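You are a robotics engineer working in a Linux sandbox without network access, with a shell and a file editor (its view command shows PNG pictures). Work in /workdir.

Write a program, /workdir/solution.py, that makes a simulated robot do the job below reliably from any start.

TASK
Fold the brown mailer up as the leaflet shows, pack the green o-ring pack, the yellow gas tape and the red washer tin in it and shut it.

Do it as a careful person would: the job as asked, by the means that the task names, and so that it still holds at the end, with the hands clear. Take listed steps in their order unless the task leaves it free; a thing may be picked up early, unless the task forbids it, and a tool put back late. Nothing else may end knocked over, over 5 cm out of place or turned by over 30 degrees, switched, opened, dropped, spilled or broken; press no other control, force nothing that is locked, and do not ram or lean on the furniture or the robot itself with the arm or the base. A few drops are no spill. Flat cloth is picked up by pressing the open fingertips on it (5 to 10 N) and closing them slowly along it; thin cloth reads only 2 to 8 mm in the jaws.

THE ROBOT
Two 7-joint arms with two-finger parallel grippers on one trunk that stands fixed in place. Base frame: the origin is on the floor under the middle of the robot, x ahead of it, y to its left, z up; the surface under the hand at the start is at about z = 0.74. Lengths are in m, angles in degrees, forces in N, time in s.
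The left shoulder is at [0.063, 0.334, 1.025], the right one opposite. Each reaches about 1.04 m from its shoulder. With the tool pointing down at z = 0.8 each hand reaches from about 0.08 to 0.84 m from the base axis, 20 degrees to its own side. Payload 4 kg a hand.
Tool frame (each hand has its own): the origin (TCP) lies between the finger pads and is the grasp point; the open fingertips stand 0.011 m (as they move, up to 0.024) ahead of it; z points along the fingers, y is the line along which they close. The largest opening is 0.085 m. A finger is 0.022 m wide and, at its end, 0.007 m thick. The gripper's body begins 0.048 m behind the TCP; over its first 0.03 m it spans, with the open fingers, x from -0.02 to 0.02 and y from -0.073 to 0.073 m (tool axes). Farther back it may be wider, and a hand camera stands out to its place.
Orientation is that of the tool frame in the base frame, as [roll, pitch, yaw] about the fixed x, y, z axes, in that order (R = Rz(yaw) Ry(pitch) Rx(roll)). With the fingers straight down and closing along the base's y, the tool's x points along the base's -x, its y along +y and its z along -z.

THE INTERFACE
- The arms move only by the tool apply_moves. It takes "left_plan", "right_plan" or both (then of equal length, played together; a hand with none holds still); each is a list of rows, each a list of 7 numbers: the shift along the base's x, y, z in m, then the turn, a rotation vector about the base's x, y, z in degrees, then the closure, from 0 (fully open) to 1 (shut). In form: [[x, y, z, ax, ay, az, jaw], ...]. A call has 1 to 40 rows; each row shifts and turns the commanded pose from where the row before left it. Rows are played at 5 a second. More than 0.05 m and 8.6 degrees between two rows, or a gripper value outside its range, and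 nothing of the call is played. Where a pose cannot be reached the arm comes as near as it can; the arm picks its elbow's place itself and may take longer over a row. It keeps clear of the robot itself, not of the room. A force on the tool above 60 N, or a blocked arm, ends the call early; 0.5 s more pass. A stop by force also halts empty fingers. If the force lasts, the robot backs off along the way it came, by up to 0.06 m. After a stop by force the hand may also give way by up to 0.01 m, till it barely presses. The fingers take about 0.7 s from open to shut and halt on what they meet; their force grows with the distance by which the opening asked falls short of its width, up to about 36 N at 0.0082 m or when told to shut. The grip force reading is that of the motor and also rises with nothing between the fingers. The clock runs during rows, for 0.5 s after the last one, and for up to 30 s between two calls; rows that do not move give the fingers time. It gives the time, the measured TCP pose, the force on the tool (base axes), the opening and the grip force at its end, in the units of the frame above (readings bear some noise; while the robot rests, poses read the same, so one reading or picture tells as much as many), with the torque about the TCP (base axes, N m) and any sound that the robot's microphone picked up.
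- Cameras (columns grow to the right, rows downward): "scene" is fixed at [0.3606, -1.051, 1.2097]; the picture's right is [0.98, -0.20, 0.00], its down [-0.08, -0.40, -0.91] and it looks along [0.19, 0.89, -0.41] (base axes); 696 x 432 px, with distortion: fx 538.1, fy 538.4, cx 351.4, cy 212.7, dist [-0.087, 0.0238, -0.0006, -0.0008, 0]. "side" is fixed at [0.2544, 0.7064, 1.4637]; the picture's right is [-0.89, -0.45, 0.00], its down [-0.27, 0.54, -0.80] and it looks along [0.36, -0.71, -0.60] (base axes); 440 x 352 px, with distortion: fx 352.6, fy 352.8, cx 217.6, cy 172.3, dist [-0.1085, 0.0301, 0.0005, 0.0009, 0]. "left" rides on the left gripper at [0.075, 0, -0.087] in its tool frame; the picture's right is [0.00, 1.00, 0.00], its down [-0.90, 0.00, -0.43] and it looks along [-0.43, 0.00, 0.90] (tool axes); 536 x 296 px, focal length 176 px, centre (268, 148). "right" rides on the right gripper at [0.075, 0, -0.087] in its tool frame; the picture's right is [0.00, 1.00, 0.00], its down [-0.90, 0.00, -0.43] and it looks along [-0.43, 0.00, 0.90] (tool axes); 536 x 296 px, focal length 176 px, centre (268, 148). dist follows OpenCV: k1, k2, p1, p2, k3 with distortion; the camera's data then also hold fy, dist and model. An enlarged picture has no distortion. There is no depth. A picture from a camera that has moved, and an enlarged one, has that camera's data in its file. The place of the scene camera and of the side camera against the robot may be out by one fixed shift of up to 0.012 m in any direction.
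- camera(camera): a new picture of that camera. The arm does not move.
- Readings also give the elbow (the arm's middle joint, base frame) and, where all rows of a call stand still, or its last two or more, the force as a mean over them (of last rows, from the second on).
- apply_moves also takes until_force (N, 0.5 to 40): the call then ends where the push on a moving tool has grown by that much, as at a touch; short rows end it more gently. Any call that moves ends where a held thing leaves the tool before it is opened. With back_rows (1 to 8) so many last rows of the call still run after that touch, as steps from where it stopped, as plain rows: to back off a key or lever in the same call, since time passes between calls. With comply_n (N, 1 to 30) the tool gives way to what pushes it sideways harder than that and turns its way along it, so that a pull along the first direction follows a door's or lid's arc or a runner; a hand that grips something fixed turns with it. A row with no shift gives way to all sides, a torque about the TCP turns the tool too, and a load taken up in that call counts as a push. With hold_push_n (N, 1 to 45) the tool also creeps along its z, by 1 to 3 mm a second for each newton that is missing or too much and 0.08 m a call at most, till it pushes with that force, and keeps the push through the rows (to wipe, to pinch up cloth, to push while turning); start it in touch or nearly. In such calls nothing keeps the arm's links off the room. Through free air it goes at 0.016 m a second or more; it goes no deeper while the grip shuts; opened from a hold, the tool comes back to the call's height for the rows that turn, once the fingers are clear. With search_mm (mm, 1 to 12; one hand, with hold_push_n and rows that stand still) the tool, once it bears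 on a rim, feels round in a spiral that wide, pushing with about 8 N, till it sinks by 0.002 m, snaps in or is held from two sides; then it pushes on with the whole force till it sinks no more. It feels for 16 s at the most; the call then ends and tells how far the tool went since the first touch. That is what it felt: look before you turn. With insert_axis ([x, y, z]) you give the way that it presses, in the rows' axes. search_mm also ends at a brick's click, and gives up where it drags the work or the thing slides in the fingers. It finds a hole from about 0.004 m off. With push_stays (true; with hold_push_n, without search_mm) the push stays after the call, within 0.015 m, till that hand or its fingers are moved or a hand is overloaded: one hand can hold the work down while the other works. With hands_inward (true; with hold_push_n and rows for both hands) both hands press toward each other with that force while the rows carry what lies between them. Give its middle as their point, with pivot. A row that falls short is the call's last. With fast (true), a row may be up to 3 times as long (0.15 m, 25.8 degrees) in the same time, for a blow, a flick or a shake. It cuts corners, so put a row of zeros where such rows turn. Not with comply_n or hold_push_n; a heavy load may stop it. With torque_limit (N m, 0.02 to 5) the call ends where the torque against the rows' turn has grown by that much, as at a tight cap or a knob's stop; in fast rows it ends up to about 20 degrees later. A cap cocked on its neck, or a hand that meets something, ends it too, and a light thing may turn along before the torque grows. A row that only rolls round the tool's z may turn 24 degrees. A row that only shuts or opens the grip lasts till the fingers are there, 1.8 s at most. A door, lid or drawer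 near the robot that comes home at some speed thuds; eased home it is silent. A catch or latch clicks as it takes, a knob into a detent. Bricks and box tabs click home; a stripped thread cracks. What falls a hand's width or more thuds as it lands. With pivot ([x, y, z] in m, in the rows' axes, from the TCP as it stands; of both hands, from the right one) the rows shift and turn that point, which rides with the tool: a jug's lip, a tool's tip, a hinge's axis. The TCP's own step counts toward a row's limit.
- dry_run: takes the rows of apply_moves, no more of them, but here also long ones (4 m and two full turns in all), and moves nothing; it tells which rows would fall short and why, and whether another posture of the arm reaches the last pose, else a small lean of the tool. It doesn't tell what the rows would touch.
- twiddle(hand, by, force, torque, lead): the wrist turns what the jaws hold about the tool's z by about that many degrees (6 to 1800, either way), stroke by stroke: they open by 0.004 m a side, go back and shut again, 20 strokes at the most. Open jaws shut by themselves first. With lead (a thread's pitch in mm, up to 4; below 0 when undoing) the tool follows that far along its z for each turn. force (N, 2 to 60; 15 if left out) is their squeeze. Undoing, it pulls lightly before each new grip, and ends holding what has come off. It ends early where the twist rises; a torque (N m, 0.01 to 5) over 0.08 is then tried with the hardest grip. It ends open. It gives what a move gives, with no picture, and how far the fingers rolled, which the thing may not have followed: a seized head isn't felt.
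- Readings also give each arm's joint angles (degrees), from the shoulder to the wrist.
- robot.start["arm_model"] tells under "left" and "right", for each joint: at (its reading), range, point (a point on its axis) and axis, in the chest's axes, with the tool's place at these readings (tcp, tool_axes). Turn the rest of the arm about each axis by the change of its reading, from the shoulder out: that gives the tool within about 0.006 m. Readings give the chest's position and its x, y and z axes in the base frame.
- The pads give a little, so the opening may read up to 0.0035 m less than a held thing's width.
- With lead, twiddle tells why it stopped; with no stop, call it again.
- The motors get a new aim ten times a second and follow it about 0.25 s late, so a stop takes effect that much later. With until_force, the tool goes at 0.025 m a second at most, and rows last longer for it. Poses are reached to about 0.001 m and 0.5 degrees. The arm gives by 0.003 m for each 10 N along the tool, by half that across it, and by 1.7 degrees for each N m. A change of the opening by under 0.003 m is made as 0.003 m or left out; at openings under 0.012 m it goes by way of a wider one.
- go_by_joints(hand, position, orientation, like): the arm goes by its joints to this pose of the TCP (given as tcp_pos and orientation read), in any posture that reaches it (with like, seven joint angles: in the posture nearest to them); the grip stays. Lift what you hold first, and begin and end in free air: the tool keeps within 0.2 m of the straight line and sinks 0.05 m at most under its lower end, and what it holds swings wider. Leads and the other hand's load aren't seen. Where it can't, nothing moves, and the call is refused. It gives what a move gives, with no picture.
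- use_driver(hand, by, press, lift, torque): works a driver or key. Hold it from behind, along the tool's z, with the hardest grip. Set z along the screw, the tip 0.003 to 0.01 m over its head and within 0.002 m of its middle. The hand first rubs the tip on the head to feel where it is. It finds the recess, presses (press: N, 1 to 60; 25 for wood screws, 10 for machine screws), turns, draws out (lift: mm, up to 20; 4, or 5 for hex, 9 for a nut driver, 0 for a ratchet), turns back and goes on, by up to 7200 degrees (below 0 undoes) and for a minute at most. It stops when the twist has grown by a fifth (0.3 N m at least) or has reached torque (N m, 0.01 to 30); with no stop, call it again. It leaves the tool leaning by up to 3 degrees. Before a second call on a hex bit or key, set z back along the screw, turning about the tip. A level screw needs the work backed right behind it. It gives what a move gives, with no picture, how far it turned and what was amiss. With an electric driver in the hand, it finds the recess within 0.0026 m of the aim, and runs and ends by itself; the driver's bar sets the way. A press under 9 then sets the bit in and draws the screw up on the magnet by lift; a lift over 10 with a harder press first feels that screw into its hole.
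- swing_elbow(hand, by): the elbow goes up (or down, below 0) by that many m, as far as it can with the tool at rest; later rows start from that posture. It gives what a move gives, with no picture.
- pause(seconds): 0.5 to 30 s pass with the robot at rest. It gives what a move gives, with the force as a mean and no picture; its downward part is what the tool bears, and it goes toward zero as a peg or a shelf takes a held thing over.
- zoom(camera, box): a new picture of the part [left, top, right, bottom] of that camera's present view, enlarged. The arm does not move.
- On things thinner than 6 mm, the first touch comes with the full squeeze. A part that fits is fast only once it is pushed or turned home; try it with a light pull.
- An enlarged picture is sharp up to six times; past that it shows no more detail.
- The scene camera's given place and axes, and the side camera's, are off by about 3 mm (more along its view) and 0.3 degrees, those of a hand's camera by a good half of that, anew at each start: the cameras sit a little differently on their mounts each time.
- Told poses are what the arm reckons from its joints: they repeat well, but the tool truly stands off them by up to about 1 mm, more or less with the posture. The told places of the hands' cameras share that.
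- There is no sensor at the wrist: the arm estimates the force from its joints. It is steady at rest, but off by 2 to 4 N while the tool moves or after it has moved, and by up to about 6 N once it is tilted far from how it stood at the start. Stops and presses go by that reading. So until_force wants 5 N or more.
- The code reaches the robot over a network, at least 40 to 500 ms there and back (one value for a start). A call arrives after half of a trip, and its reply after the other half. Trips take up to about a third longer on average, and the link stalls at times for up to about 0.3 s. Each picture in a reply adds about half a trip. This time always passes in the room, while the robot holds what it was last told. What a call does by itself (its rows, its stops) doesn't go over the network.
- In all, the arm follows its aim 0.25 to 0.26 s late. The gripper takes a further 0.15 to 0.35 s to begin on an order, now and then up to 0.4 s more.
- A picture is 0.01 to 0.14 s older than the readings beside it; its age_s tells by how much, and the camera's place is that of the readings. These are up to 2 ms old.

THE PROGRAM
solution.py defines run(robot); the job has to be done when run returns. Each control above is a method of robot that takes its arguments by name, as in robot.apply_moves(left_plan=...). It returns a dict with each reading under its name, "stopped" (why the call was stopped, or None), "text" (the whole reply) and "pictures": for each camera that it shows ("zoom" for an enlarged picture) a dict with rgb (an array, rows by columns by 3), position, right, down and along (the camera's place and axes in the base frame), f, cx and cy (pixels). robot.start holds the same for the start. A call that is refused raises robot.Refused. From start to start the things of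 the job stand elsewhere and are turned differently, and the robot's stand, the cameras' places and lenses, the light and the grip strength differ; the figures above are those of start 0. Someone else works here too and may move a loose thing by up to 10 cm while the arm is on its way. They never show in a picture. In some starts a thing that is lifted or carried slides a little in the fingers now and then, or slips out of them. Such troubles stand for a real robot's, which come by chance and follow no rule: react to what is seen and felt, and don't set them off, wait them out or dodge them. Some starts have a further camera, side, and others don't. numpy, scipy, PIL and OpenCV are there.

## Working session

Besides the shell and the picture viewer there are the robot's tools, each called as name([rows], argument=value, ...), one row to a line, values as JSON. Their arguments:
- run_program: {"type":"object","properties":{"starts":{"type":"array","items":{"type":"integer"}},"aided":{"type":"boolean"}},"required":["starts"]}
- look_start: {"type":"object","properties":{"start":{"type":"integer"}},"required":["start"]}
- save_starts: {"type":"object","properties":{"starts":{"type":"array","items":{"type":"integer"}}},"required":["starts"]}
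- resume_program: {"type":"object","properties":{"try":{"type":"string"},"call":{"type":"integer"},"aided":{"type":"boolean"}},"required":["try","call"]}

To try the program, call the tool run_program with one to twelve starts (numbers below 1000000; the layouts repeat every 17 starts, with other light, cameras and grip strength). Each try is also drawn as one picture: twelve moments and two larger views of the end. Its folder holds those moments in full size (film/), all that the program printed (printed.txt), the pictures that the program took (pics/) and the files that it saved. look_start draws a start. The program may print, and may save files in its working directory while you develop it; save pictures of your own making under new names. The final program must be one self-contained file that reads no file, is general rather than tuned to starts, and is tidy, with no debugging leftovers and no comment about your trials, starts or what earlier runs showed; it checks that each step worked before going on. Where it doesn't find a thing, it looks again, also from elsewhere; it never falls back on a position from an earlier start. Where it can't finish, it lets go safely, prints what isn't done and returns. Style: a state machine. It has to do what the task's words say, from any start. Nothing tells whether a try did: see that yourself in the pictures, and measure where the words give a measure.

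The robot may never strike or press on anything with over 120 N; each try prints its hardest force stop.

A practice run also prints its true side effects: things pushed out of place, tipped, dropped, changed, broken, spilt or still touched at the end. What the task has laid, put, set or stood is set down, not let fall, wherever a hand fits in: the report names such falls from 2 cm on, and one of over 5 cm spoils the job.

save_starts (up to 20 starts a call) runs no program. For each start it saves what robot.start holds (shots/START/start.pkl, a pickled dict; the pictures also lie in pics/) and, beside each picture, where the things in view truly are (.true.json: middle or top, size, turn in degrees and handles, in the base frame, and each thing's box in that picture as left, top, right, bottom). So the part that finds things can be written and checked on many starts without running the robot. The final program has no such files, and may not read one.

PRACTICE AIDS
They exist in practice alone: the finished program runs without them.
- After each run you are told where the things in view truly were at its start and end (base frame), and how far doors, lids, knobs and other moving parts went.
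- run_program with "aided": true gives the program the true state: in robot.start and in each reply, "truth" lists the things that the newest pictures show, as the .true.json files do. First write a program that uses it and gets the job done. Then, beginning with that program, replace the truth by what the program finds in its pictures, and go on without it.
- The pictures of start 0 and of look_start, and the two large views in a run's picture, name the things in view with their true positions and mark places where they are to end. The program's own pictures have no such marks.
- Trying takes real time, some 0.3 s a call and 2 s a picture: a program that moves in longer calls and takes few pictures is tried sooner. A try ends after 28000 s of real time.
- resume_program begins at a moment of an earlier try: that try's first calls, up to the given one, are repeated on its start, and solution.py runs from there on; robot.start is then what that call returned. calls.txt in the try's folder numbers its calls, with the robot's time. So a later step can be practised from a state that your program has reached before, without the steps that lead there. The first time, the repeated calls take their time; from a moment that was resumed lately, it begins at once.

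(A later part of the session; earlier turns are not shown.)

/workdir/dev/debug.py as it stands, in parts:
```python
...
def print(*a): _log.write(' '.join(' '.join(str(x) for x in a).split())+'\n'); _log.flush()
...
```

View /workdir/dev/ends.png

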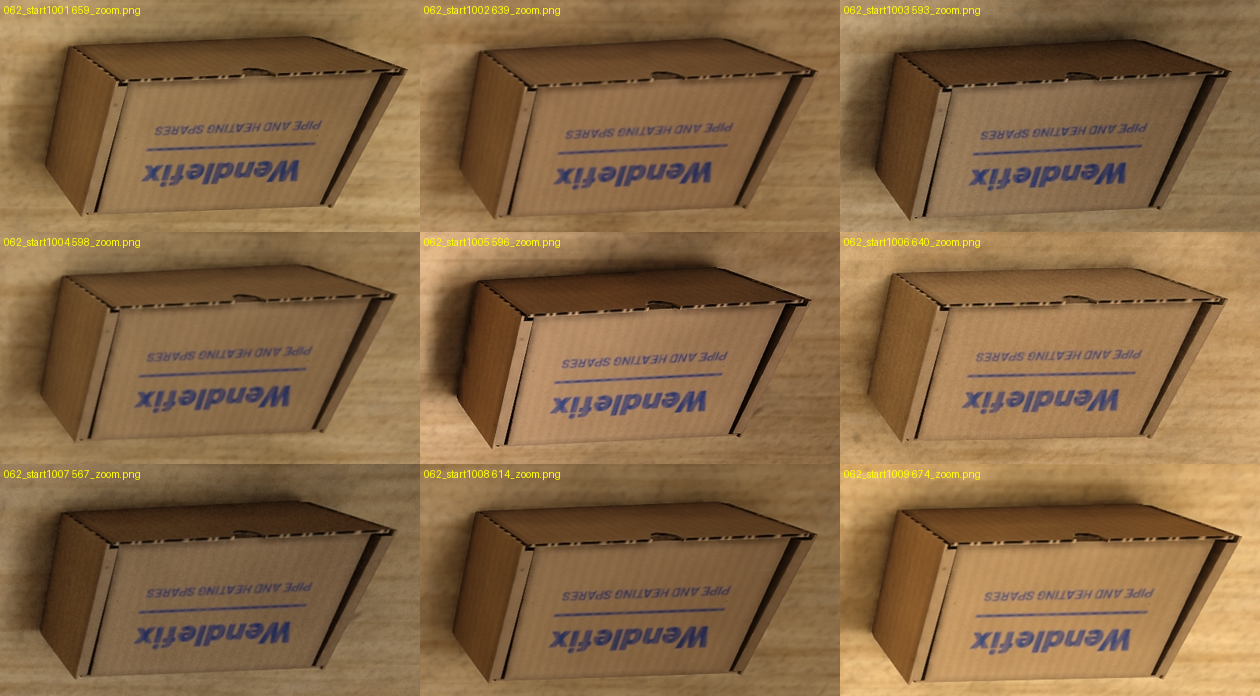

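run_program(starts=[1010,1011,1012,1013,1014,1015,1016,1017])

```text
start 1010: the program ran to its end; ended at 1626 s after 543 calls; force stops 0; side effects: none; picture: runs/063_start1010/film.png
truly, at the start (base frame, m): brown mailer middle [0.454, -0.003, 0.741], turned -77.0 degrees; green o-ring pack middle [0.718, -0.259, 0.748], turned 176.0 degrees; brown mailer inside top [0.458, -0.002, 0.743], turned -77.0 degrees; yellow gas tape middle [0.434, -0.293, 0.748], turned 130.0 degrees; red washer tin middle [0.719, 0.205, 0.748], turned -99.0 degrees; brown mailer left back ear middle [0.516, 0.136, 0.741], turned to 0.0 degrees (shut 90.0, open 0.0); brown mailer left lid wing middle [0.608, 0.15, 0.741], turned to 0.0 degrees (shut 90.0, open 0.0); brown mailer back wall middle [0.545, 0.019, 0.741], turned to -0.0 degrees (shut 90.0, open 0.0); brown mailer left outer wall middle [0.423, 0.126, 0.741], turned to -0.0 degrees (shut 90.0, open 0.0); brown mailer lid middle [0.635, 0.04, 0.741], turned to -0.0 degrees (shut 90.0, open 0.0); brown mailer left wall top middle [0.414, 0.163, 0.741], turned to 0.0 degrees (shut 90.0, open 0.0); brown mailer left inner wall middle [0.406, 0.199, 0.741], turned to 0.0 degrees (shut 90.0, open 0.0); brown mailer tuck flap middle [0.72, 0.061, 0.741], turned to -0.0 degrees (shut 90.0, open 0.0); brown mailer right inner wall middle [0.503, -0.206, 0.741], turned to 0.0 degrees (shut 90.0, open 0.0); brown mailer left front ear middle [0.336, 0.093, 0.741], turned to -0.0 degrees (shut 90.0, open 0.0); brown mailer right back ear middle [0.572, -0.1, 0.741], turned to 0.0 degrees (shut 90.0, open 0.0)
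truly, at the end (base frame, m): brown mailer middle [0.556, 0.004, 0.741], turned -88.0 degrees; green o-ring pack middle [0.535, 0.001, 0.751], turned 92.0 degrees; brown mailer inside top [0.56, 0.004, 0.743], turned -88.0 degrees; yellow gas tape middle [0.586, -0.043, 0.751], turned 137.0 degrees; red washer tin middle [0.582, 0.027, 0.751], turned -97.0 degrees; brown mailer left wall top middle [0.554, 0.099, 0.81], turned to 91.4 degrees (shut 90.0, open 0.0); brown mailer right wall top middle [0.559, -0.092, 0.81], turned to 91.9 degrees (shut 90.0, open 0.0); brown mailer left front ear middle [0.521, 0.098, 0.775], turned to 89.5 degrees (shut 90.0, open 0.0); brown mailer right front ear middle [0.526, -0.092, 0.775], turned to 89.5 degrees (shut 90.0, open 0.0); brown mailer left outer wall middle [0.553, 0.102, 0.776], turned to 89.6 degrees (shut 90.0, open 0.0); brown mailer left inner wall middle [0.554, 0.095, 0.776], turned to 88.0 degrees (shut 90.0, open 0.0); brown mailer left lid wing middle [0.555, 0.085, 0.783], turned to 103.2 degrees (shut 90.0, open 0.0); brown mailer right outer wall middle [0.559, -0.095, 0.776], turned to 89.6 degrees (shut 90.0, open 0.0); brown mailer right inner wall middle [0.558, -0.088, 0.776], turned to 87.5 degrees (shut 90.0, open 0.0); brown mailer right lid wing middle [0.559, -0.078, 0.783], turned to 102.6 degrees (shut 90.0, open 0.0); brown mailer left back ear middle [0.585, 0.099, 0.774], turned to 89.5 degrees (shut 90.0, open 0.0)
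truly, parts that move: brown mailer left back ear turns from 90 (shut) to 0 (open) degrees: 0 at the start, -40.6 to 166.9 on the way, 89.5 at the end; brown mailer left lid wing turns from 90 (shut) to 0 (open) degrees: 0 at the start, 0 to 172 on the way, 103.2 at the end; brown mailer back wall turns from 90 (shut) to 0 (open) degrees: -0 at the start, -0.1 to 151.6 on the way, 91.1 at the end; brown mailer left outer wall turns from 90 (shut) to 0 (open) degrees: -0 at the start, -0 to 90.4 on the way, 89.6 at the end; brown mailer lid turns from 90 (shut) to 0 (open) degrees: -0 at the start, -0.8 to 91.2 on the way, 91.2 at the end; brown mailer left wall top turns from 90 (shut) to 0 (open) degrees: 0 at the start, -0.4 to 98.6 on the way, 91.4 at the end; brown mailer left inner wall turns from 90 (shut) to 0 (open) degrees: 0 at the start, -1.6 to 102.8 on the way, 88 at the end; brown mailer tuck flap turns from 90 (shut) to 0 (open) degrees: -0 at the start, -2.1 to 143.2 on the way, 88.4 at the end
The mailer is folded, packed and shut.

start 1011: the program ran to its end; ended at 1480 s after 525 calls; force stops 0; side effects: none; picture: runs/063_start1011/film.png
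truly, at the start (base frame, m): brown mailer middle [0.546, -0.075, 0.741], turned -78.0 degrees; green o-ring pack middle [0.526, -0.423, 0.748], turned 136.0 degrees; brown mailer inside top [0.549, -0.074, 0.743], turned -78.0 degrees; yellow gas tape middle [0.769, -0.281, 0.748], turned 61.0 degrees; red washer tin middle [0.668, 0.294, 0.748], turned 152.0 degrees; brown mailer right front ear middle [0.482, -0.213, 0.741], turned to -0.0 degrees (shut 90.0, open 0.0); brown mailer right wall top middle [0.582, -0.242, 0.741], turned to 0.0 degrees (shut 90.0, open 0.0); brown mailer right outer wall middle [0.574, -0.205, 0.741], turned to -0.0 degrees (shut 90.0, open 0.0); brown mailer right inner wall middle [0.59, -0.278, 0.741], turned to 0.0 degrees (shut 90.0, open 0.0); brown mailer front wall middle [0.454, -0.095, 0.741], turned to 0.0 degrees (shut 90.0, open 0.0); brown mailer right back ear middle [0.662, -0.173, 0.741], turned to 0.0 degrees (shut 90.0, open 0.0); brown mailer left inner wall middle [0.501, 0.128, 0.741], turned to 0.0 degrees (shut 90.0, open 0.0); brown mailer left wall top middle [0.509, 0.092, 0.741], turned to 0.0 degrees (shut 90.0, open 0.0); brown mailer left outer wall middle [0.517, 0.055, 0.741], turned to -0.0 degrees (shut 90.0, open 0.0); brown mailer left front ear middle [0.429, 0.024, 0.741], turned to -0.0 degrees (shut 90.0, open 0.0); brown mailer back wall middle [0.637, -0.055, 0.741], turned to -0.0 degrees (shut 90.0, open 0.0)
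truly, at the end (base frame, m): brown mailer middle [0.553, 0.005, 0.741], turned -87.0 degrees; green o-ring pack middle [0.53, 0.003, 0.751], turned 94.0 degrees; brown mailer inside top [0.557, 0.005, 0.743], turned -87.0 degrees; yellow gas tape middle [0.583, -0.043, 0.751], turned 68.0 degrees; red washer tin middle [0.576, 0.027, 0.751], turned 155.0 degrees; brown mailer left wall top middle [0.547, 0.1, 0.811], turned to 90.3 degrees (shut 90.0, open 0.0); brown mailer right wall top middle [0.559, -0.091, 0.811], turned to 89.3 degrees (shut 90.0, open 0.0); brown mailer left front ear middle [0.514, 0.098, 0.775], turned to 89.5 degrees (shut 90.0, open 0.0); brown mailer left outer wall middle [0.547, 0.103, 0.776], turned to 89.6 degrees (shut 90.0, open 0.0); brown mailer right front ear middle [0.526, -0.092, 0.775], turned to 89.5 degrees (shut 90.0, open 0.0); brown mailer left inner wall middle [0.548, 0.096, 0.777], turned to 89.1 degrees (shut 90.0, open 0.0); brown mailer left lid wing middle [0.549, 0.086, 0.783], turned to 103.2 degrees (shut 90.0, open 0.0); brown mailer right outer wall middle [0.559, -0.094, 0.776], turned to 89.6 degrees (shut 90.0, open 0.0); brown mailer right inner wall middle [0.558, -0.087, 0.777], turned to 90.1 degrees (shut 90.0, open 0.0); brown mailer left back ear middle [0.579, 0.101, 0.774], turned to 89.5 degrees (shut 90.0, open 0.0); brown mailer right lid wing middle [0.559, -0.077, 0.783], turned to 100.7 degrees (shut 90.0, open 0.0)
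truly, parts that move: brown mailer right front ear turns from 90 (shut) to 0 (open) degrees: -0 at the start, -64 to 163.8 on the way, 89.5 at the end; brown mailer right wall top turns from 90 (shut) to 0 (open) degrees: 0 at the start, 0 to 98.4 on the way, 89.3 at the end; brown mailer right outer wall turns from 90 (shut) to 0 (open) degrees: -0 at the start, -0 to 90.4 on the way, 89.6 at the end; brown mailer right inner wall turns from 90 (shut) to 0 (open) degrees: 0 at the start, 0 to 108.1 on the way, 90.1 at the end; brown mailer front wall turns from 90 (shut) to 0 (open) degrees: 0 at the start, 0 to 158.4 on the way, 89.2 at the end; brown mailer right back ear turns from 90 (shut) to 0 (open) degrees: 0 at the start, -66.9 to 167.8 on the way, 89.5 at the end; brown mailer left inner wall turns from 90 (shut) to 0 (open) degrees: 0 at the start, -1 to 108.2 on the way, 89.1 at the end; brown mailer left wall top turns from 90 (shut) to 0 (open) degrees: 0 at the start, 0 to 98.2 on the way, 90.3 at the end
The mailer is folded, packed and shut.

start 1012: the program ran to its end; ended at 1452 s after 499 calls; force stops 0; side effects: none; picture: runs/063_start1012/film.png
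truly, at the start (base frame, m): brown mailer middle [0.493, -0.208, 0.741], turned -88.0 degrees; green o-ring pack middle [0.696, -0.411, 0.748], turned -35.0 degrees; brown mailer inside top [0.497, -0.208, 0.743], turned -88.0 degrees; yellow gas tape middle [0.443, -0.513, 0.748], turned -156.0 degrees; red washer tin middle [0.677, 0.335, 0.748], turned -180.0 degrees; brown mailer right inner wall middle [0.5, -0.416, 0.741], turned to 0.0 degrees (shut 90.0, open 0.0); brown mailer left front ear middle [0.397, -0.09, 0.741], turned to -0.0 degrees (shut 90.0, open 0.0); brown mailer left inner wall middle [0.486, 0.0, 0.741], turned to 0.0 degrees (shut 90.0, open 0.0); brown mailer right wall top middle [0.499, -0.378, 0.741], turned to 0.0 degrees (shut 90.0, open 0.0); brown mailer left wall top middle [0.487, -0.037, 0.741], turned to 0.0 degrees (shut 90.0, open 0.0); brown mailer left outer wall middle [0.488, -0.075, 0.741], turned to -0.0 degrees (shut 90.0, open 0.0); brown mailer right outer wall middle [0.497, -0.341, 0.741], turned to -0.0 degrees (shut 90.0, open 0.0); brown mailer right back ear middle [0.589, -0.326, 0.741], turned to 0.0 degrees (shut 90.0, open 0.0); brown mailer right front ear middle [0.405, -0.332, 0.741], turned to -0.0 degrees (shut 90.0, open 0.0); brown mailer front wall middle [0.4, -0.211, 0.741], turned to 0.0 degrees (shut 90.0, open 0.0); brown mailer left back ear middle [0.581, -0.083, 0.741], turned to 0.0 degrees (shut 90.0, open 0.0)
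truly, at the end (base frame, m): brown mailer middle [0.552, 0.001, 0.741], turned -86.0 degrees; green o-ring pack middle [0.533, -0.002, 0.751], turned -86.0 degrees; brown mailer inside top [0.556, 0.001, 0.743], turned -86.0 degrees; yellow gas tape middle [0.584, -0.045, 0.751], turned -160.0 degrees; red washer tin middle [0.579, 0.024, 0.751], turned -178.0 degrees; brown mailer left wall top middle [0.546, 0.096, 0.811], turned to 89.0 degrees (shut 90.0, open 0.0); brown mailer right wall top middle [0.558, -0.094, 0.81], turned to 92.3 degrees (shut 90.0, open 0.0); brown mailer left front ear middle [0.513, 0.093, 0.775], turned to 89.5 degrees (shut 90.0, open 0.0); brown mailer right front ear middle [0.525, -0.096, 0.775], turned to 89.5 degrees (shut 90.0, open 0.0); brown mailer left outer wall middle [0.546, 0.099, 0.776], turned to 89.6 degrees (shut 90.0, open 0.0); brown mailer left inner wall middle [0.546, 0.092, 0.777], turned to 90.5 degrees (shut 90.0, open 0.0); brown mailer right outer wall middle [0.559, -0.098, 0.776], turned to 89.6 degrees (shut 90.0, open 0.0); brown mailer left lid wing middle [0.548, 0.082, 0.783], turned to 103.2 degrees (shut 90.0, open 0.0); brown mailer right inner wall middle [0.558, -0.091, 0.776], turned to 87.1 degrees (shut 90.0, open 0.0); brown mailer right lid wing middle [0.559, -0.082, 0.783], turned to 100.1 degrees (shut 90.0, open 0.0); brown mailer left back ear middle [0.578, 0.098, 0.774], turned to 89.5 degrees (shut 90.0, open 0.0)
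truly, parts that move: brown mailer right inner wall turns from 90 (shut) to 0 (open) degrees: 0 at the start, 0 to 107.9 on the way, 87.1 at the end; brown mailer left front ear turns from 90 (shut) to 0 (open) degrees: -0 at the start, -61.8 to 172 on the way, 89.5 at the end; brown mailer left inner wall turns from 90 (shut) to 0 (open) degrees: 0 at the start, -0.9 to 108.1 on the way, 90.5 at the end; brown mailer right wall top turns from 90 (shut) to 0 (open) degrees: 0 at the start, 0 to 98.2 on the way, 92.3 at the end; brown mailer left wall top turns from 90 (shut) to 0 (open) degrees: 0 at the start, 0 to 98.1 on the way, 89 at the end; brown mailer left outer wall turns from 90 (shut) to 0 (open) degrees: -0 at the start, -0 to 90.3 on the way, 89.6 at the end; brown mailer right outer wall turns from 90 (shut) to 0 (open) degrees: -0 at the start, -0 to 90.4 on the way, 89.6 at the end; brown mailer right back ear turns from 90 (shut) to 0 (open) degrees: 0 at the start, -63.2 to 166.6 on the way, 89.5 at the end
The mailer is folded, packed and shut.

start 1013: the program ran to its end; ended at 1437 s after 500 calls; force stops 0; side effects: none; picture: runs/063_start1013/film.png
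truly, at the start (base frame, m): brown mailer middle [0.574, -0.075, 0.741], turned -123.0 degrees; green o-ring pack middle [0.509, -0.42, 0.748], turned 73.0 degrees; brown mailer inside top [0.578, -0.077, 0.743], turned -123.0 degrees; yellow gas tape middle [0.381, -0.346, 0.748], turned -74.0 degrees; red washer tin middle [0.379, 0.319, 0.748], turned -63.0 degrees; brown mailer front wall middle [0.496, -0.024, 0.741], turned to 0.0 degrees (shut 90.0, open 0.0); brown mailer left front ear middle [0.562, 0.077, 0.741], turned to -0.0 degrees (shut 90.0, open 0.0); brown mailer right front ear middle [0.431, -0.127, 0.741], turned to -0.0 degrees (shut 90.0, open 0.0); brown mailer left outer wall middle [0.646, 0.037, 0.741], turned to -0.0 degrees (shut 90.0, open 0.0); brown mailer left wall top middle [0.667, 0.069, 0.741], turned to 0.0 degrees (shut 90.0, open 0.0); brown mailer right inner wall middle [0.462, -0.25, 0.741], turned to 0.0 degrees (shut 90.0, open 0.0); brown mailer right outer wall middle [0.502, -0.187, 0.741], turned to -0.0 degrees (shut 90.0, open 0.0); brown mailer left inner wall middle [0.687, 0.1, 0.741], turned to 0.0 degrees (shut 90.0, open 0.0); brown mailer right wall top middle [0.482, -0.219, 0.741], turned to 0.0 degrees (shut 90.0, open 0.0); brown mailer back wall middle [0.653, -0.126, 0.741], turned to -0.0 degrees (shut 90.0, open 0.0); brown mailer left back ear middle [0.717, -0.023, 0.741], turned to 0.0 degrees (shut 90.0, open 0.0)
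truly, at the end (base frame, m): brown mailer middle [0.553, -0.001, 0.741], turned -87.0 degrees; green o-ring pack middle [0.534, -0.005, 0.751], turned 93.0 degrees; brown mailer inside top [0.557, -0.001, 0.743], turned -87.0 degrees; yellow gas tape middle [0.585, -0.047, 0.751], turned -105.0 degrees; red washer tin middle [0.58, 0.022, 0.751], turned -99.0 degrees; brown mailer left wall top middle [0.549, 0.094, 0.811], turned to 88.6 degrees (shut 90.0, open 0.0); brown mailer right wall top middle [0.558, -0.096, 0.81], turned to 91.1 degrees (shut 90.0, open 0.0); brown mailer right front ear middle [0.525, -0.098, 0.775], turned to 89.5 degrees (shut 90.0, open 0.0); brown mailer left front ear middle [0.516, 0.092, 0.775], turned to 89.5 degrees (shut 90.0, open 0.0); brown mailer left outer wall middle [0.549, 0.097, 0.776], turned to 89.6 degrees (shut 90.0, open 0.0); brown mailer right outer wall middle [0.558, -0.1, 0.776], turned to 89.6 degrees (shut 90.0, open 0.0); brown mailer left inner wall middle [0.549, 0.09, 0.777], turned to 90.8 degrees (shut 90.0, open 0.0); brown mailer right inner wall middle [0.557, -0.092, 0.776], turned to 88.3 degrees (shut 90.0, open 0.0); brown mailer left lid wing middle [0.55, 0.08, 0.783], turned to 103.2 degrees (shut 90.0, open 0.0); brown mailer right lid wing middle [0.558, -0.082, 0.783], turned to 102.3 degrees (shut 90.0, open 0.0); brown mailer left back ear middle [0.581, 0.095, 0.774], turned to 89.5 degrees (shut 90.0, open 0.0)
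truly, parts that move: brown mailer front wall turns from 90 (shut) to 0 (open) degrees: 0 at the start, 0 to 155.7 on the way, 89.2 at the end; brown mailer left front ear turns from 90 (shut) to 0 (open) degrees: -0 at the start, -54.3 to 169.9 on the way, 89.5 at the end; brown mailer right front ear turns from 90 (shut) to 0 (open) degrees: -0 at the start, -60.3 to 164.7 on the way, 89.5 at the end; brown mailer left outer wall turns from 90 (shut) to 0 (open) degrees: -0 at the start, -0 to 90.4 on the way, 89.6 at the end; brown mailer left wall top turns from 90 (shut) to 0 (open) degrees: 0 at the start, 0 to 99 on the way, 88.6 at the end; brown mailer right inner wall turns from 90 (shut) to 0 (open) degrees: 0 at the start, 0 to 107.5 on the way, 88.3 at the end; brown mailer right outer wall turns from 90 (shut) to 0 (open) degrees: -0 at the start, -0 to 90.4 on the way, 89.6 at the end; brown mailer left inner wall turns from 90 (shut) to 0 (open) degrees: 0 at the start, -1.7 to 107.8 on the way, 90.8 at the end
The mailer is folded, packed and shut.

start 1014: the program ran to its end; ended at 1587 s after 617 calls; force stops 0; side effects: none; picture: runs/063_start1014/film.png
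truly, at the start (base frame, m): brown mailer middle [0.565, 0.026, 0.741], turned 114.0 degrees; green o-ring pack middle [0.668, -0.266, 0.748], turned -145.0 degrees; brown mailer inside top [0.561, 0.024, 0.743], turned 114.0 degrees; yellow gas tape middle [0.431, -0.293, 0.748], turned 57.0 degrees; red washer tin middle [0.573, 0.335, 0.748], turned 84.0 degrees; brown mailer right inner wall middle [0.48, 0.216, 0.741], turned to 0.0 degrees (shut 90.0, open 0.0); brown mailer right wall top middle [0.495, 0.182, 0.741], turned to 0.0 degrees (shut 90.0, open 0.0); brown mailer right outer wall middle [0.511, 0.147, 0.741], turned to -0.0 degrees (shut 90.0, open 0.0); brown mailer left lid wing middle [0.442, -0.153, 0.741], turned to 0.0 degrees (shut 90.0, open 0.0); brown mailer right front ear middle [0.599, 0.174, 0.741], turned to -0.0 degrees (shut 90.0, open 0.0); brown mailer left back ear middle [0.53, -0.122, 0.741], turned to 0.0 degrees (shut 90.0, open 0.0); brown mailer right back ear middle [0.431, 0.099, 0.741], turned to 0.0 degrees (shut 90.0, open 0.0); brown mailer left inner wall middle [0.65, -0.164, 0.741], turned to 0.0 degrees (shut 90.0, open 0.0); brown mailer left wall top middle [0.635, -0.13, 0.741], turned to 0.0 degrees (shut 90.0, open 0.0); brown mailer left outer wall middle [0.619, -0.095, 0.741], turned to -0.0 degrees (shut 90.0, open 0.0); brown mailer lid middle [0.396, -0.05, 0.741], turned to -0.0 degrees (shut 90.0, open 0.0)
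truly, at the end (base frame, m): brown mailer middle [0.548, 0.0, 0.741], turned -90.0 degrees; green o-ring pack middle [0.521, -0.001, 0.751], turned -90.0 degrees; brown mailer inside top [0.552, 0.0, 0.743], turned -90.0 degrees; yellow gas tape middle [0.575, -0.047, 0.751], turned 51.0 degrees; red washer tin middle [0.658, 0.341, 0.748], turned 84.0 degrees; brown mailer left lid wing middle [0.609, 0.113, 0.868], turned to 0.1 degrees (shut 90.0, open 0.0); brown mailer right lid wing middle [0.609, -0.113, 0.868], turned to 0.2 degrees (shut 90.0, open 0.0); brown mailer left wall top middle [0.548, 0.095, 0.811], turned to 88.9 degrees (shut 90.0, open 0.0); brown mailer right wall top middle [0.548, -0.095, 0.81], turned to 90.6 degrees (shut 90.0, open 0.0); brown mailer left front ear middle [0.515, 0.095, 0.775], turned to 89.5 degrees (shut 90.0, open 0.0); brown mailer left outer wall middle [0.548, 0.099, 0.776], turned to 89.6 degrees (shut 90.0, open 0.0); brown mailer right outer wall middle [0.548, -0.098, 0.776], turned to 89.6 degrees (shut 90.0, open 0.0); brown mailer left inner wall middle [0.548, 0.092, 0.777], turned to 90.5 degrees (shut 90.0, open 0.0); brown mailer right inner wall middle [0.548, -0.091, 0.776], turned to 88.8 degrees (shut 90.0, open 0.0); brown mailer left back ear middle [0.581, 0.095, 0.775], turned to 89.5 degrees (shut 90.0, open 0.0); brown mailer right back ear middle [0.581, -0.095, 0.775], turned to 89.5 degrees (shut 90.0, open 0.0)
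truly, parts that move: brown mailer right inner wall turns from 90 (shut) to 0 (open) degrees: 0 at the start, 0 to 108.9 on the way, 88.8 at the end; brown mailer right wall top turns from 90 (shut) to 0 (open) degrees: 0 at the start, 0 to 98.6 on the way, 90.6 at the end; brown mailer right outer wall turns from 90 (shut) to 0 (open) degrees: -0 at the start, -0 to 90.4 on the way, 89.6 at the end; brown mailer left lid wing turns from 90 (shut) to 0 (open) degrees: 0 at the start, 0 to 0.1 on the way, 0.1 at the end; brown mailer right front ear turns from 90 (shut) to 0 (open) degrees: -0 at the start, -61.2 to 164.1 on the way, 89.5 at the end; brown mailer left back ear turns from 90 (shut) to 0 (open) degrees: 0 at the start, -54.8 to 163.4 on the way, 89.5 at the end; brown mailer right back ear turns from 90 (shut) to 0 (open) degrees: 0 at the start, -61.2 to 167.2 on the way, 89.5 at the end; brown mailer left inner wall turns from 90 (shut) to 0 (open) degrees: 0 at the start, -1.6 to 107.9 on the way, 90.5 at the end
Setback in make_room: the yellow gas tape is not where it was
Setback in make_room: the yellow gas tape is not where it was
Setback in make_room: the yellow gas tape is not where it was
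Setback in pack: the yellow gas tape is not where it was
Setback in pack: the yellow gas tape is not where it was
Stopped: could not push the tape aside. Not done: packing the red washer tin, shutting it.

start 1015: the program ran to its end; ended at 1483 s after 534 calls; force stops 0; side effects: none; picture: runs/063_start1015/film.png
truly, at the start (base frame, m): brown mailer middle [0.592, -0.067, 0.741], turned -122.0 degrees; green o-ring pack middle [0.608, -0.434, 0.748], turned -80.0 degrees; brown mailer inside top [0.596, -0.069, 0.743], turned -122.0 degrees; yellow gas tape middle [0.514, -0.419, 0.748], turned -67.0 degrees; red washer tin middle [0.504, 0.266, 0.748], turned -7.0 degrees; brown mailer front wall middle [0.513, -0.017, 0.741], turned to 0.0 degrees (shut 90.0, open 0.0); brown mailer right inner wall middle [0.482, -0.243, 0.741], turned to 0.0 degrees (shut 90.0, open 0.0); brown mailer right front ear middle [0.45, -0.121, 0.741], turned to -0.0 degrees (shut 90.0, open 0.0); brown mailer right wall top middle [0.501, -0.212, 0.741], turned to 0.0 degrees (shut 90.0, open 0.0); brown mailer right outer wall middle [0.522, -0.18, 0.741], turned to -0.0 degrees (shut 90.0, open 0.0); brown mailer left front ear middle [0.578, 0.085, 0.741], turned to -0.0 degrees (shut 90.0, open 0.0); brown mailer right back ear middle [0.606, -0.218, 0.741], turned to 0.0 degrees (shut 90.0, open 0.0); brown mailer right lid wing middle [0.69, -0.261, 0.741], turned to 0.0 degrees (shut 90.0, open 0.0); brown mailer left outer wall middle [0.663, 0.046, 0.741], turned to -0.0 degrees (shut 90.0, open 0.0); brown mailer left wall top middle [0.683, 0.078, 0.741], turned to 0.0 degrees (shut 90.0, open 0.0); brown mailer back wall middle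 [0.672, -0.116, 0.741], turned to -0.0 degrees (shut 90.0, open 0.0)
truly, at the end (base frame, m): brown mailer middle [0.559, 0.0, 0.741], turned -84.0 degrees; green o-ring pack middle [0.539, -0.001, 0.751], turned -83.0 degrees; brown mailer inside top [0.563, 0.001, 0.743], turned -84.0 degrees; yellow gas tape middle [0.592, -0.043, 0.751], turned -64.0 degrees; red washer tin middle [0.583, 0.027, 0.751], turned -4.0 degrees; brown mailer left wall top middle [0.549, 0.095, 0.811], turned to 89.7 degrees (shut 90.0, open 0.0); brown mailer right wall top middle [0.569, -0.095, 0.81], turned to 93.2 degrees (shut 90.0, open 0.0); brown mailer left front ear middle [0.516, 0.091, 0.775], turned to 89.5 degrees (shut 90.0, open 0.0); brown mailer right front ear middle [0.536, -0.098, 0.775], turned to 89.5 degrees (shut 90.0, open 0.0); brown mailer left outer wall middle [0.549, 0.098, 0.776], turned to 89.6 degrees (shut 90.0, open 0.0); brown mailer left inner wall middle [0.55, 0.091, 0.777], turned to 89.7 degrees (shut 90.0, open 0.0); brown mailer left lid wing middle [0.552, 0.081, 0.783], turned to 103.2 degrees (shut 90.0, open 0.0); brown mailer right outer wall middle [0.569, -0.098, 0.776], turned to 89.6 degrees (shut 90.0, open 0.0); brown mailer right inner wall middle [0.568, -0.091, 0.776], turned to 86.1 degrees (shut 90.0, open 0.0); brown mailer right lid wing middle [0.568, -0.082, 0.783], turned to 100.3 degrees (shut 90.0, open 0.0); brown mailer left back ear middle [0.581, 0.098, 0.774], turned to 89.5 degrees (shut 90.0, open 0.0)
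truly, parts that move: brown mailer front wall turns from 90 (shut) to 0 (open) degrees: 0 at the start, 0 to 157.3 on the way, 89.2 at the end; brown mailer right inner wall turns from 90 (shut) to 0 (open) degrees: 0 at the start, 0 to 108.2 on the way, 86.1 at the end; brown mailer right front ear turns from 90 (shut) to 0 (open) degrees: -0 at the start, -62.1 to 165.5 on the way, 89.5 at the end; brown mailer right wall top turns from 90 (shut) to 0 (open) degrees: 0 at the start, 0 to 99.7 on the way, 93.2 at the end; brown mailer right outer wall turns from 90 (shut) to 0 (open) degrees: -0 at the start, -0 to 90.4 on the way, 89.6 at the end; brown mailer left front ear turns from 90 (shut) to 0 (open) degrees: -0 at the start, -58.8 to 168.1 on the way, 89.5 at the end; brown mailer right back ear turns from 90 (shut) to 0 (open) degrees: 0 at the start, -61.5 to 164.4 on the way, 89.5 at the end; brown mailer right lid wing turns from 90 (shut) to 0 (open) degrees: 0 at the start, 0 to 172 on the way, 100.3 at the end
The mailer is folded, packed and shut.

start 1016: the program ran to its end; ended at 1509 s after 488 calls; force stops 0; side effects: none; picture: runs/063_start1016/film.png
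truly, at the start (base frame, m): brown mailer middle [0.573, -0.059, 0.741], turned 58.0 degrees; green o-ring pack middle [0.441, -0.496, 0.748], turned 58.0 degrees; brown mailer inside top [0.57, -0.057, 0.743], turned 58.0 degrees; yellow gas tape middle [0.582, -0.478, 0.748], turned 146.0 degrees; red washer tin middle [0.579, 0.216, 0.748], turned -122.0 degrees; brown mailer right back ear middle [0.559, 0.092, 0.741], turned to 0.0 degrees (shut 90.0, open 0.0); brown mailer right lid wing middle [0.476, 0.135, 0.741], turned to 0.0 degrees (shut 90.0, open 0.0); brown mailer right outer wall middle [0.644, 0.053, 0.741], turned to -0.0 degrees (shut 90.0, open 0.0); brown mailer back wall middle [0.494, -0.01, 0.741], turned to -0.0 degrees (shut 90.0, open 0.0); brown mailer right wall top middle [0.664, 0.085, 0.741], turned to 0.0 degrees (shut 90.0, open 0.0); brown mailer lid middle [0.416, 0.039, 0.741], turned to -0.0 degrees (shut 90.0, open 0.0); brown mailer right inner wall middle [0.684, 0.117, 0.741], turned to 0.0 degrees (shut 90.0, open 0.0); brown mailer tuck flap middle [0.341, 0.086, 0.741], turned to -0.0 degrees (shut 90.0, open 0.0); brown mailer right front ear middle [0.715, -0.006, 0.741], turned to -0.0 degrees (shut 90.0, open 0.0); brown mailer left lid wing middle [0.356, -0.056, 0.741], turned to 0.0 degrees (shut 90.0, open 0.0); brown mailer left back ear middle [0.43, -0.113, 0.741], turned to 0.0 degrees (shut 90.0, open 0.0)
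truly, at the end (base frame, m): brown mailer middle [0.54, 0.002, 0.741], turned -89.0 degrees; green o-ring pack middle [0.441, -0.496, 0.748], turned 58.0 degrees; brown mailer inside top [0.544, 0.002, 0.743], turned -89.0 degrees; yellow gas tape middle [0.582, -0.478, 0.748], turned 146.0 degrees; red washer tin middle [0.661, 0.34, 0.748], turned -122.0 degrees; brown mailer left inner wall middle [0.536, 0.183, 0.781], turned to 62.0 degrees (shut 90.0, open 0.0); brown mailer left lid wing middle [0.599, 0.116, 0.868], turned to 0.1 degrees (shut 90.0, open 0.0); brown mailer right lid wing middle [0.604, -0.109, 0.868], turned to 0.1 degrees (shut 90.0, open 0.0); brown mailer right wall top middle [0.542, -0.093, 0.811], turned to 89.1 degrees (shut 90.0, open 0.0); brown mailer left wall top middle [0.536, 0.172, 0.747], turned to 11.3 degrees (shut 90.0, open 0.0); brown mailer left front ear middle [0.504, 0.097, 0.776], turned to 87.9 degrees (shut 90.0, open 0.0); brown mailer right front ear middle [0.508, -0.094, 0.776], turned to 89.5 degrees (shut 90.0, open 0.0); brown mailer right outer wall middle [0.542, -0.097, 0.776], turned to 89.6 degrees (shut 90.0, open 0.0); brown mailer left outer wall middle [0.537, 0.135, 0.744], turned to 4.0 degrees (shut 90.0, open 0.0); brown mailer right inner wall middle [0.542, -0.09, 0.777], turned to 90.3 degrees (shut 90.0, open 0.0); brown mailer left back ear middle [0.571, 0.099, 0.775], turned to 86.6 degrees (shut 90.0, open 0.0)
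truly, parts that move: brown mailer right back ear turns from 90 (shut) to 0 (open) degrees: 0 at the start, -62.8 to 161 on the way, 89.5 at the end; brown mailer right lid wing turns from 90 (shut) to 0 (open) degrees: 0 at the start, 0 to 0.2 on the way, 0.1 at the end; brown mailer right outer wall turns from 90 (shut) to 0 (open) degrees: -0 at the start, -0.1 to 90.4 on the way, 89.6 at the end; brown mailer back wall turns from 90 (shut) to 0 (open) degrees: -0 at the start, -0.3 to 157.1 on the way, 89 at the end; brown mailer right wall top turns from 90 (shut) to 0 (open) degrees: 0 at the start, 0 to 97.9 on the way, 89.1 at the end; brown mailer lid turns from 90 (shut) to 0 (open) degrees: -0 at the start, -0.3 to 0.1 on the way, -0.3 at the end; brown mailer right inner wall turns from 90 (shut) to 0 (open) degrees: 0 at the start, 0 to 108.9 on the way, 90.3 at the end; brown mailer tuck flap turns from 90 (shut) to 0 (open) degrees: -0 at the start, -0 to -0 on the way, -0 at the end
Setback in roll_sides: the edge of the card is not to be felt
Stopped: could not lock the left side wall. Not done: folding the mailer, packing the green o-ring pack, packing the yellow gas tape, packing the red washer tin, shutting it.

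start 1017: the program ran to its end; ended at 1821 s after 594 calls; force stops 0; side effects: none; picture: runs/063_start1017/film.png
truly, at the start (base frame, m): brown mailer middle [0.552, 0.018, 0.741], turned -2.0 degrees; green o-ring pack middle [0.638, -0.297, 0.748], turned -124.0 degrees; brown mailer inside top [0.552, 0.022, 0.743], turned -2.0 degrees; yellow gas tape middle [0.397, -0.201, 0.748], turned 72.0 degrees; red washer tin middle [0.526, 0.468, 0.748], turned -89.0 degrees; brown mailer lid middle [0.557, 0.203, 0.741], turned to -0.0 degrees (shut 90.0, open 0.0); brown mailer left lid wing middle [0.444, 0.206, 0.741], turned to 0.0 degrees (shut 90.0, open 0.0); brown mailer back wall middle [0.554, 0.112, 0.741], turned to -0.0 degrees (shut 90.0, open 0.0); brown mailer tuck flap middle [0.559, 0.291, 0.741], turned to -0.0 degrees (shut 90.0, open 0.0); brown mailer left back ear middle [0.433, 0.113, 0.741], turned to 0.0 degrees (shut 90.0, open 0.0); brown mailer right lid wing middle [0.67, 0.2, 0.741], turned to 0.0 degrees (shut 90.0, open 0.0); brown mailer right back ear middle [0.676, 0.107, 0.741], turned to 0.0 degrees (shut 90.0, open 0.0); brown mailer left outer wall middle [0.419, 0.021, 0.741], turned to -0.0 degrees (shut 90.0, open 0.0); brown mailer left wall top middle [0.381, 0.022, 0.741], turned to 0.0 degrees (shut 90.0, open 0.0); brown mailer front wall middle [0.55, -0.075, 0.741], turned to 0.0 degrees (shut 90.0, open 0.0); brown mailer left front ear middle [0.428, -0.071, 0.741], turned to -0.0 degrees (shut 90.0, open 0.0)
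truly, at the end (base frame, m): brown mailer middle [0.549, -0.001, 0.741], turned -86.0 degrees; green o-ring pack middle [0.527, -0.001, 0.751], turned -85.0 degrees; brown mailer inside top [0.553, -0.001, 0.743], turned -86.0 degrees; yellow gas tape middle [0.581, -0.045, 0.751], turned 79.0 degrees; red washer tin middle [0.574, 0.022, 0.751], turned -88.0 degrees; brown mailer left wall top middle [0.542, 0.094, 0.811], turned to 88.2 degrees (shut 90.0, open 0.0); brown mailer right wall top middle [0.556, -0.096, 0.81], turned to 92.4 degrees (shut 90.0, open 0.0); brown mailer right front ear middle [0.523, -0.098, 0.775], turned to 89.5 degrees (shut 90.0, open 0.0); brown mailer left front ear middle [0.509, 0.091, 0.775], turned to 89.5 degrees (shut 90.0, open 0.0); brown mailer left outer wall middle [0.542, 0.097, 0.776], turned to 89.6 degrees (shut 90.0, open 0.0); brown mailer right outer wall middle [0.556, -0.099, 0.776], turned to 89.6 degrees (shut 90.0, open 0.0); brown mailer left inner wall middle [0.542, 0.09, 0.777], turned to 91.2 degrees (shut 90.0, open 0.0); brown mailer left lid wing middle [0.544, 0.08, 0.783], turned to 103.2 degrees (shut 90.0, open 0.0); brown mailer right inner wall middle [0.556, -0.092, 0.776], turned to 87.0 degrees (shut 90.0, open 0.0); brown mailer right lid wing middle [0.556, -0.082, 0.783], turned to 102.4 degrees (shut 90.0, open 0.0); brown mailer left back ear middle [0.574, 0.096, 0.774], turned to 89.5 degrees (shut 90.0, open 0.0)
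truly, parts that move: brown mailer lid turns from 90 (shut) to 0 (open) degrees: -0 at the start, -1.7 to 91.2 on the way, 91.1 at the end; brown mailer left lid wing turns from 90 (shut) to 0 (open) degrees: 0 at the start, 0 to 172 on the way, 103.2 at the end; brown mailer back wall turns from 90 (shut) to 0 (open) degrees: -0 at the start, -0.1 to 157.5 on the way, 91.1 at the end; brown mailer tuck flap turns from 90 (shut) to 0 (open) degrees: -0 at the start, -0 to 143.5 on the way, 88.5 at the end; brown mailer left back ear turns from 90 (shut) to 0 (open) degrees: 0 at the start, -61.2 to 165 on the way, 89.5 at the end; brown mailer right lid wing turns from 90 (shut) to 0 (open) degrees: 0 at the start, -0.4 to 172 on the way, 102.4 at the end; brown mailer right back ear turns from 90 (shut) to 0 (open) degrees: 0 at the start, -63.2 to 167.3 on the way, 89.5 at the end; brown mailer left outer wall turns from 90 (shut) to 0 (open) degrees: -0 at the start, -0 to 90.3 on the way, 89.6 at the end
The mailer is folded, packed and shut.
```

```bash
cd /workdir && cat dev/lib.py; cat dev/debug.py; tail -5 runs/063_start1014/calls.txt | cut -c1-200; ls runs/063_start1014/pics | tail -22 | tr '\n' ' '; echo; ls runs/063_start1016/pics | tail -40 | tr '\n' ' '
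```

```text
import sys,glob,json,pickle,time,os
from PIL import Image
exec(''.join(open(f).read() for f in sorted(glob.glob('/workdir/src/[a-e]_*.py'))))
np.set_printoptions(precision=2,suppress=True,linewidth=200)
NOB=np.array([[0,0,-1e4,1.]])
def overlay(m,v,k=2):
    im=np.clip(np.exp(v.logs)-12,0,255); im=(255*(im/255)**0.8).astype('u1'); im=cv2.resize(im,None,fx=k,fy=k,interpolation=cv2.INTER_CUBIC)
    _,_,px,d=visible_marks(m,v)
    if len(px):
      vt=v.edge_votes(px,d)[0]
      for p,e,t in zip(px,d,vt):
        a=((p-e*1.2+.5)*k-.5)*16; b=((p+e*1.2+.5)*k-.5)*16
        cv2.line(im,tuple(map(int,a)),tuple(map(int,b)),(0,255,255) if t>0.5 else (255,0,255),1,cv2.LINE_AA,4)
    return im
def sheet(ims,nc,path='/tmp/v.png'):
    ims=list(ims)+[ims[0]*0]*(-len(ims)%nc)
    Image.fromarray(np.vstack([np.hstack(ims[i:i+nc]) for i in range(0,len(ims),nc)])).save(path)
_d=open('/workdir/dev/debug.py').read()
class D: fresh={}
exec(_d[_d.index('TN={'):_d.index('_call=Rig')]+_d[_d.index('def true_place'):_d.index('def report')])
def rundir(r): return sorted(glob.glob('/workdir/runs/'+r+'*'))[0]
def load(r,n,mounts=None):
    p=pickle.load(open(f'{rundir(r)}/v{n:03d}.pkl','rb')); v=View(p['side'],p,p['mount'] if mounts is None else mounts[p['side']],p['blockers']); v.truth=p['truth']; v.things=p['things']; v.n=n; return v
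def ids(r): return sorted(int(os.path.basename(f)[1:-4]) for f in glob.glob(rundir(r)+'/v*.pkl'))

# ======== dev hooks
import pickle, time, base64, traceback
from PIL import Image
np.set_printoptions(precision=1,suppress=True,linewidth=200)
_log=open('log.txt','w')
def print(*a): _log.write(' '.join(' '.join(str(x) for x in a).split())+'\n'); _log.flush()
class D: n=0; fresh={}; things={}; k=0; t0=time.time(); views=[]
TN={'outer':'outer wall','top':'wall top','inner':'inner wall','wing':'lid wing'}
def tname(n):
    p=n.split(); return 'tuck flap' if n=='tuck' else (p[0]+' '+TN[p[1]] if p[-1] in TN else n)
def short(n): return ''.join(w[0] for w in n.split()) if ' ' in n else n
_call=Rig.call
def call(self,name,**k):
    D.n+=1
    try: r=_call(self,name,**k)
    except Setback: D.n-=1; raise
    if 'truth' in r: D.fresh={t['name'].replace('brown mailer ',''):t for t in r['truth']}; D.things.update(D.fresh); D.seen={**(D.seen if name in('zoom','camera') else {}),**D.fresh}
    x=[l[:170] for l in r['text'].split('\n') if l.startswith(('stopped','heard')) and 'by as much as was asked' not in l or 'out of reach' in l]
    if x: print(f'#{D.n} {name}',x)
    return r
Rig.call=call
_view=Rig.view
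def view(self,side,around=None):
    v=_view(self,side,around); D.k+=1
    pickle.dump(dict(side=side,rgb=np.uint8(np.exp(v.logs)-11.5),position=v.eye/1000,right=v.axes[:,0],down=v.axes[:,1],along=v.axes[:,2],f=v.focal,cx=v.centre[0]+.5,cy=v.centre[1]+.5,blockers=v.blockers,mount=v.mount.copy(),truth=dict(D.fresh),things=dict(D.things),n=D.n),open(f'v{D.n:03d}.pkl','wb'))
    return v
Rig.view=view
def true_place(T=None):
    T=T or D.fresh; m=T.get('brown mailer')
    if not m: return None
    P=Place(m['centre'][0]*1000,m['centre'][1]*1000,m['yaw']); a=[(0,0)]; b=[(P.x,P.y)]
    for n,f in (('front wall',(0,-59)),('back wall',(0,59)),('right outer wall',(98,0)),('left outer wall',(-98,0))):
        if n in T: a.append(f); b.append(np.array(T[n]['pivot'][:2])*1000)
    for sd,h in HAND.items():
        if h+' inner wall' in T and abs(T.get(h+' outer wall',{'now':9})['now'])<0.5 and abs(T.get(h+' wall top',{'now':0})['now'])<1: a.append((174*sd,0)); b.append(np.array(T[h+' inner wall']['pivot'][:2])*1000)
    a=np.array(a,float)@[1,1j]; b=np.array(b)@[1,1j]
    z=np.sum(np.conj(a-a.mean())*(b-b.mean()))+100**2*np.exp(1j*np.radians(m['yaw'])); z/=abs(z); c=b.mean()-z*a.mean()
    return Place(c.real,c.imag,np.degrees(np.angle(z)))
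def report(job,tag,hands=()):
    o=f'#{D.n} {tag}'+(f' t={job.rig.reading["t"]:.0f}' if '->' in tag else '')
    for s in hands: o+=f' {HAND[s][0].upper()} lag={job.rig.lag(s)@HOME.axes} F={(job.rig.read(s,"ft_force")@HOME.axes).round().astype(int)} g={job.rig.gap(s):.1f}'
    tp=true_place()
    if job.mailer:
        looked='look' in tag or '->' in tag
        if looked: o+=f' at={HOME.offset_to(job.mailer.place).round()}'
        if tp and (looked or np.abs(tp.offset_to(job.mailer.place)).max()>2): o+=f' err={tp.offset_to(job.mailer.place)}'
        for n in NAMES[1:]:
            t=D.seen.get(tname(n)) if 'look' in tag else D.fresh.get(tname(n)); e=job.mailer.bends[n]
            if 'look' in tag:
                if t and (abs(t['now']-e)>3 or n in job.unsure): o+=f' {short(n)}={e:.0f}/{t["now"]:.0f}'+'!'*int(abs(t['now']-e)>4)
                elif n in job.unsure: o+=f' {short(n)}={e:.0f}/?'
            elif t and abs(t['now']-D.last.get(n,0))>1.5: o+=f' {short(n)}={t["now"]:.0f}'
            if t: D.last[n]=t['now']
    if 'brown mailer' in D.fresh and D.fresh['brown mailer']['centre'][2]>0.7425: o+=' z=%.0f'%(D.fresh['brown mailer']['centre'][2]*1000-741)
    if tp and len(job.packed)==3 and PACK in D.fresh: o+=' pv=%.0f'%tp.from_base(np.array(D.fresh[PACK]['centre'])*1000)[1]
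    if tp and any(k in tag for k in('set down','pushed','in box','in hand','END')): o+=' true:'+' '.join(n[:3]+str(tp.from_base(np.array(D.fresh[n]['centre'])*1000).round()) for n in GOODS if n in D.fresh)
    print(o)
D.last={}; D.seen={}
def goods_err(job):
    return ' '.join(f'{n[:3]}@{p.x:.0f},{p.y:.0f}'+(' e=%s'%(Place(*np.array(D.things[n]['centre'][:2])*1000,D.things[n]['yaw']).offset_to(p)[:2]) if n in D.things else '') for n,p in job.goods.items())
def checkpoint(job,state):
    keep={k:v for k,v in vars(job).items() if k not in('rig','load')}
    def flat(x):
        if isinstance(x,Place): return ('Place',x.x,x.y,x.yaw)
        if isinstance(x,Mailer): return ('Mailer',flat(x.place),x.bends)
        if isinstance(x,Pose): return ('Pose',*x)
        if isinstance(x,Counter): return x
        if isinstance(x,dict): return {k:flat(v) for k,v in x.items()}
        if callable(x): return ('Method',x.__name__)
        return x
    pickle.dump(dict(job=flat(keep),state=state.__name__,aim=flat(job.rig.aim),mounts=job.rig.mounts,model=D.model,n=D.n),open(f'c{D.n:03d}.pkl','wb'))
def restore(robot,c):
    def back(x):
        if isinstance(x,Counter): return x
        if isinstance(x,dict): return {k:back(v) for k,v in x.items()}
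        if isinstance(x,tuple) and x and isinstance(x[0],str):
            if x[0]=='Place': return Place(*x[1:])
            if x[0]=='Mailer': return Mailer(back(x[1]),x[2])
            if x[0]=='Pose': return Pose(*x[1:])
            if x[0]=='Method': return getattr(job,x[1])
        return x
    robot.start['arm_model']=c['model']; D.n=c['n']
    if 'left_tcp_pos' not in robot.start: robot.start.update(robot.pause(seconds=0.5)); D.n+=1
    job=Job(robot); vars(job).update(back(c['job'])); job.rig.aim=back(c['aim']); job.rig.mounts=c['mounts']
    job.tries=Counter(job.tries); job.load=None
    return job,getattr(job,globals().get('FROM') or c['state'])
def snap(job,name,half=250,cam="scene",at=(0,0,70)):
    if not hasattr(D,cam): setattr(D,cam,job.rig.call('camera',camera=cam)['pictures'][cam])
    c=getattr(D,cam); d=job.mailer.place.to_base(at)/1000-c['position']; z=d@c['along']; H,W=c['rgb'].shape[:2]
    x,y=c['cx']+c['f']*(d@c['right'])/z,c['cy']+c['f']*(d@c['down'])/z; w=half/1000*c['f']/z
    Image.fromarray(job.rig.call('zoom',camera=cam,box=[int(t) for t in(max(0,x-w),max(0,y-w*H/W),min(W,x+w),min(H,y+w*H/W))])['pictures']['zoom']['rgb']).save(name+'.png')
def note(self,tag,*sides): report(self,'  '+tag,sides)
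Job.note=note
RESUME=None; UNTIL=()
def run(robot):
    try:
        if RESUME: job,state=restore(robot,pickle.loads(base64.b64decode(RESUME)))
        else: job=Job(robot); state=job.survey
        D.model=robot.start['arm_model']; D.job=job
        while state and state.__name__ not in UNTIL:
            name=state.__name__
            state=job.step(state) if hasattr(job,'step') else state()
            report(job,name+' -> '+(state.__name__ if state else 'END'))
            if name=='survey': print('   ',goods_err(job))
            if state: checkpoint(job,state)
    except Exception: print(traceback.format_exc()[-900:])
613 1580.9 s apply_moves
614 1581.0 s camera
615 1583.6 s apply_moves
616 1585.8 s apply_moves
617 1587.2 s apply_moves
635_zoom.json 635_zoom.png 639_right.json 639_right.png 646_zoom.json 646_zoom.png 647_zoom.json 647_zoom.png 650_right.json 650_right.png 657_zoom.json 657_zoom.png 658_zoom.json 658_zoom.png 661_right.json 661_right.png 668_zoom.json 668_zoom.png 669_zoom.json 669_zoom.png 672_right.json 672_right.png 
302_zoom.json 302_zoom.png 307_zoom.json 307_zoom.png 322_zoom.json 322_zoom.png 350_zoom.json 350_zoom.png 351_zoom.json 351_zoom.png 356_zoom.json 356_zoom.png 371_zoom.json 371_zoom.png 414_zoom.json 414_zoom.png 415_zoom.json 415_zoom.png 419_zoom.json 419_zoom.png 458_zoom.json 458_zoom.png 459_zoom.json 459_zoom.png 464_zoom.json 464_zoom.png 484_zoom.json 484_zoom.png 485_zoom.json 485_zoom.png 498_zoom.json 498_zoom.png 499_zoom.json 499_zoom.png 503_zoom.json 503_zoom.png 546_zoom.json 546_zoom.png 547_zoom.json 547_zoom.png 
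```

```bash
cd /workdir && python3 - <<'EOF'
from PIL import Image,ImageDraw
import glob
def sheet(ps,out,W=536,H=296,nc=3):
    S=Image.new('RGB',(nc*W,H*((len(ps)+nc-1)//nc)))
    for k,p in enumerate(ps):
        im=Image.open(p).convert('RGB').resize((W,H)); ImageDraw.Draw(im).text((4,4),p.split('/')[-1],fill=(255,255,0)); S.paste(im,(k%nc*W,k//nc*H))
    S.save(out)
ps=sorted(glob.glob('runs/063_start1014/pics/*_right.png'))
print([p.split('/')[-1][:3] for p in ps])
sheet(ps[2:8]+ps[-6:],'/tmp/a.png')
ps=sorted(glob.glob('runs/063_start1016/pics/*_zoom.png'))
sheet(ps[-12:],'/tmp/b.png')
EOF
```

```text
['000', '001', '004', '013', '016', '037', '044', '047', '055', '063', '066', '074', '081', '090', '097', '099', '117', '146', '155', '164', '173', '182', '191', '200', '506', '513', '515', '522', '536', '541', '551', '556', '563', '565', '576', '583', '593', '601', '603', '610', '624', '628', '639', '650', '661', '672']
```

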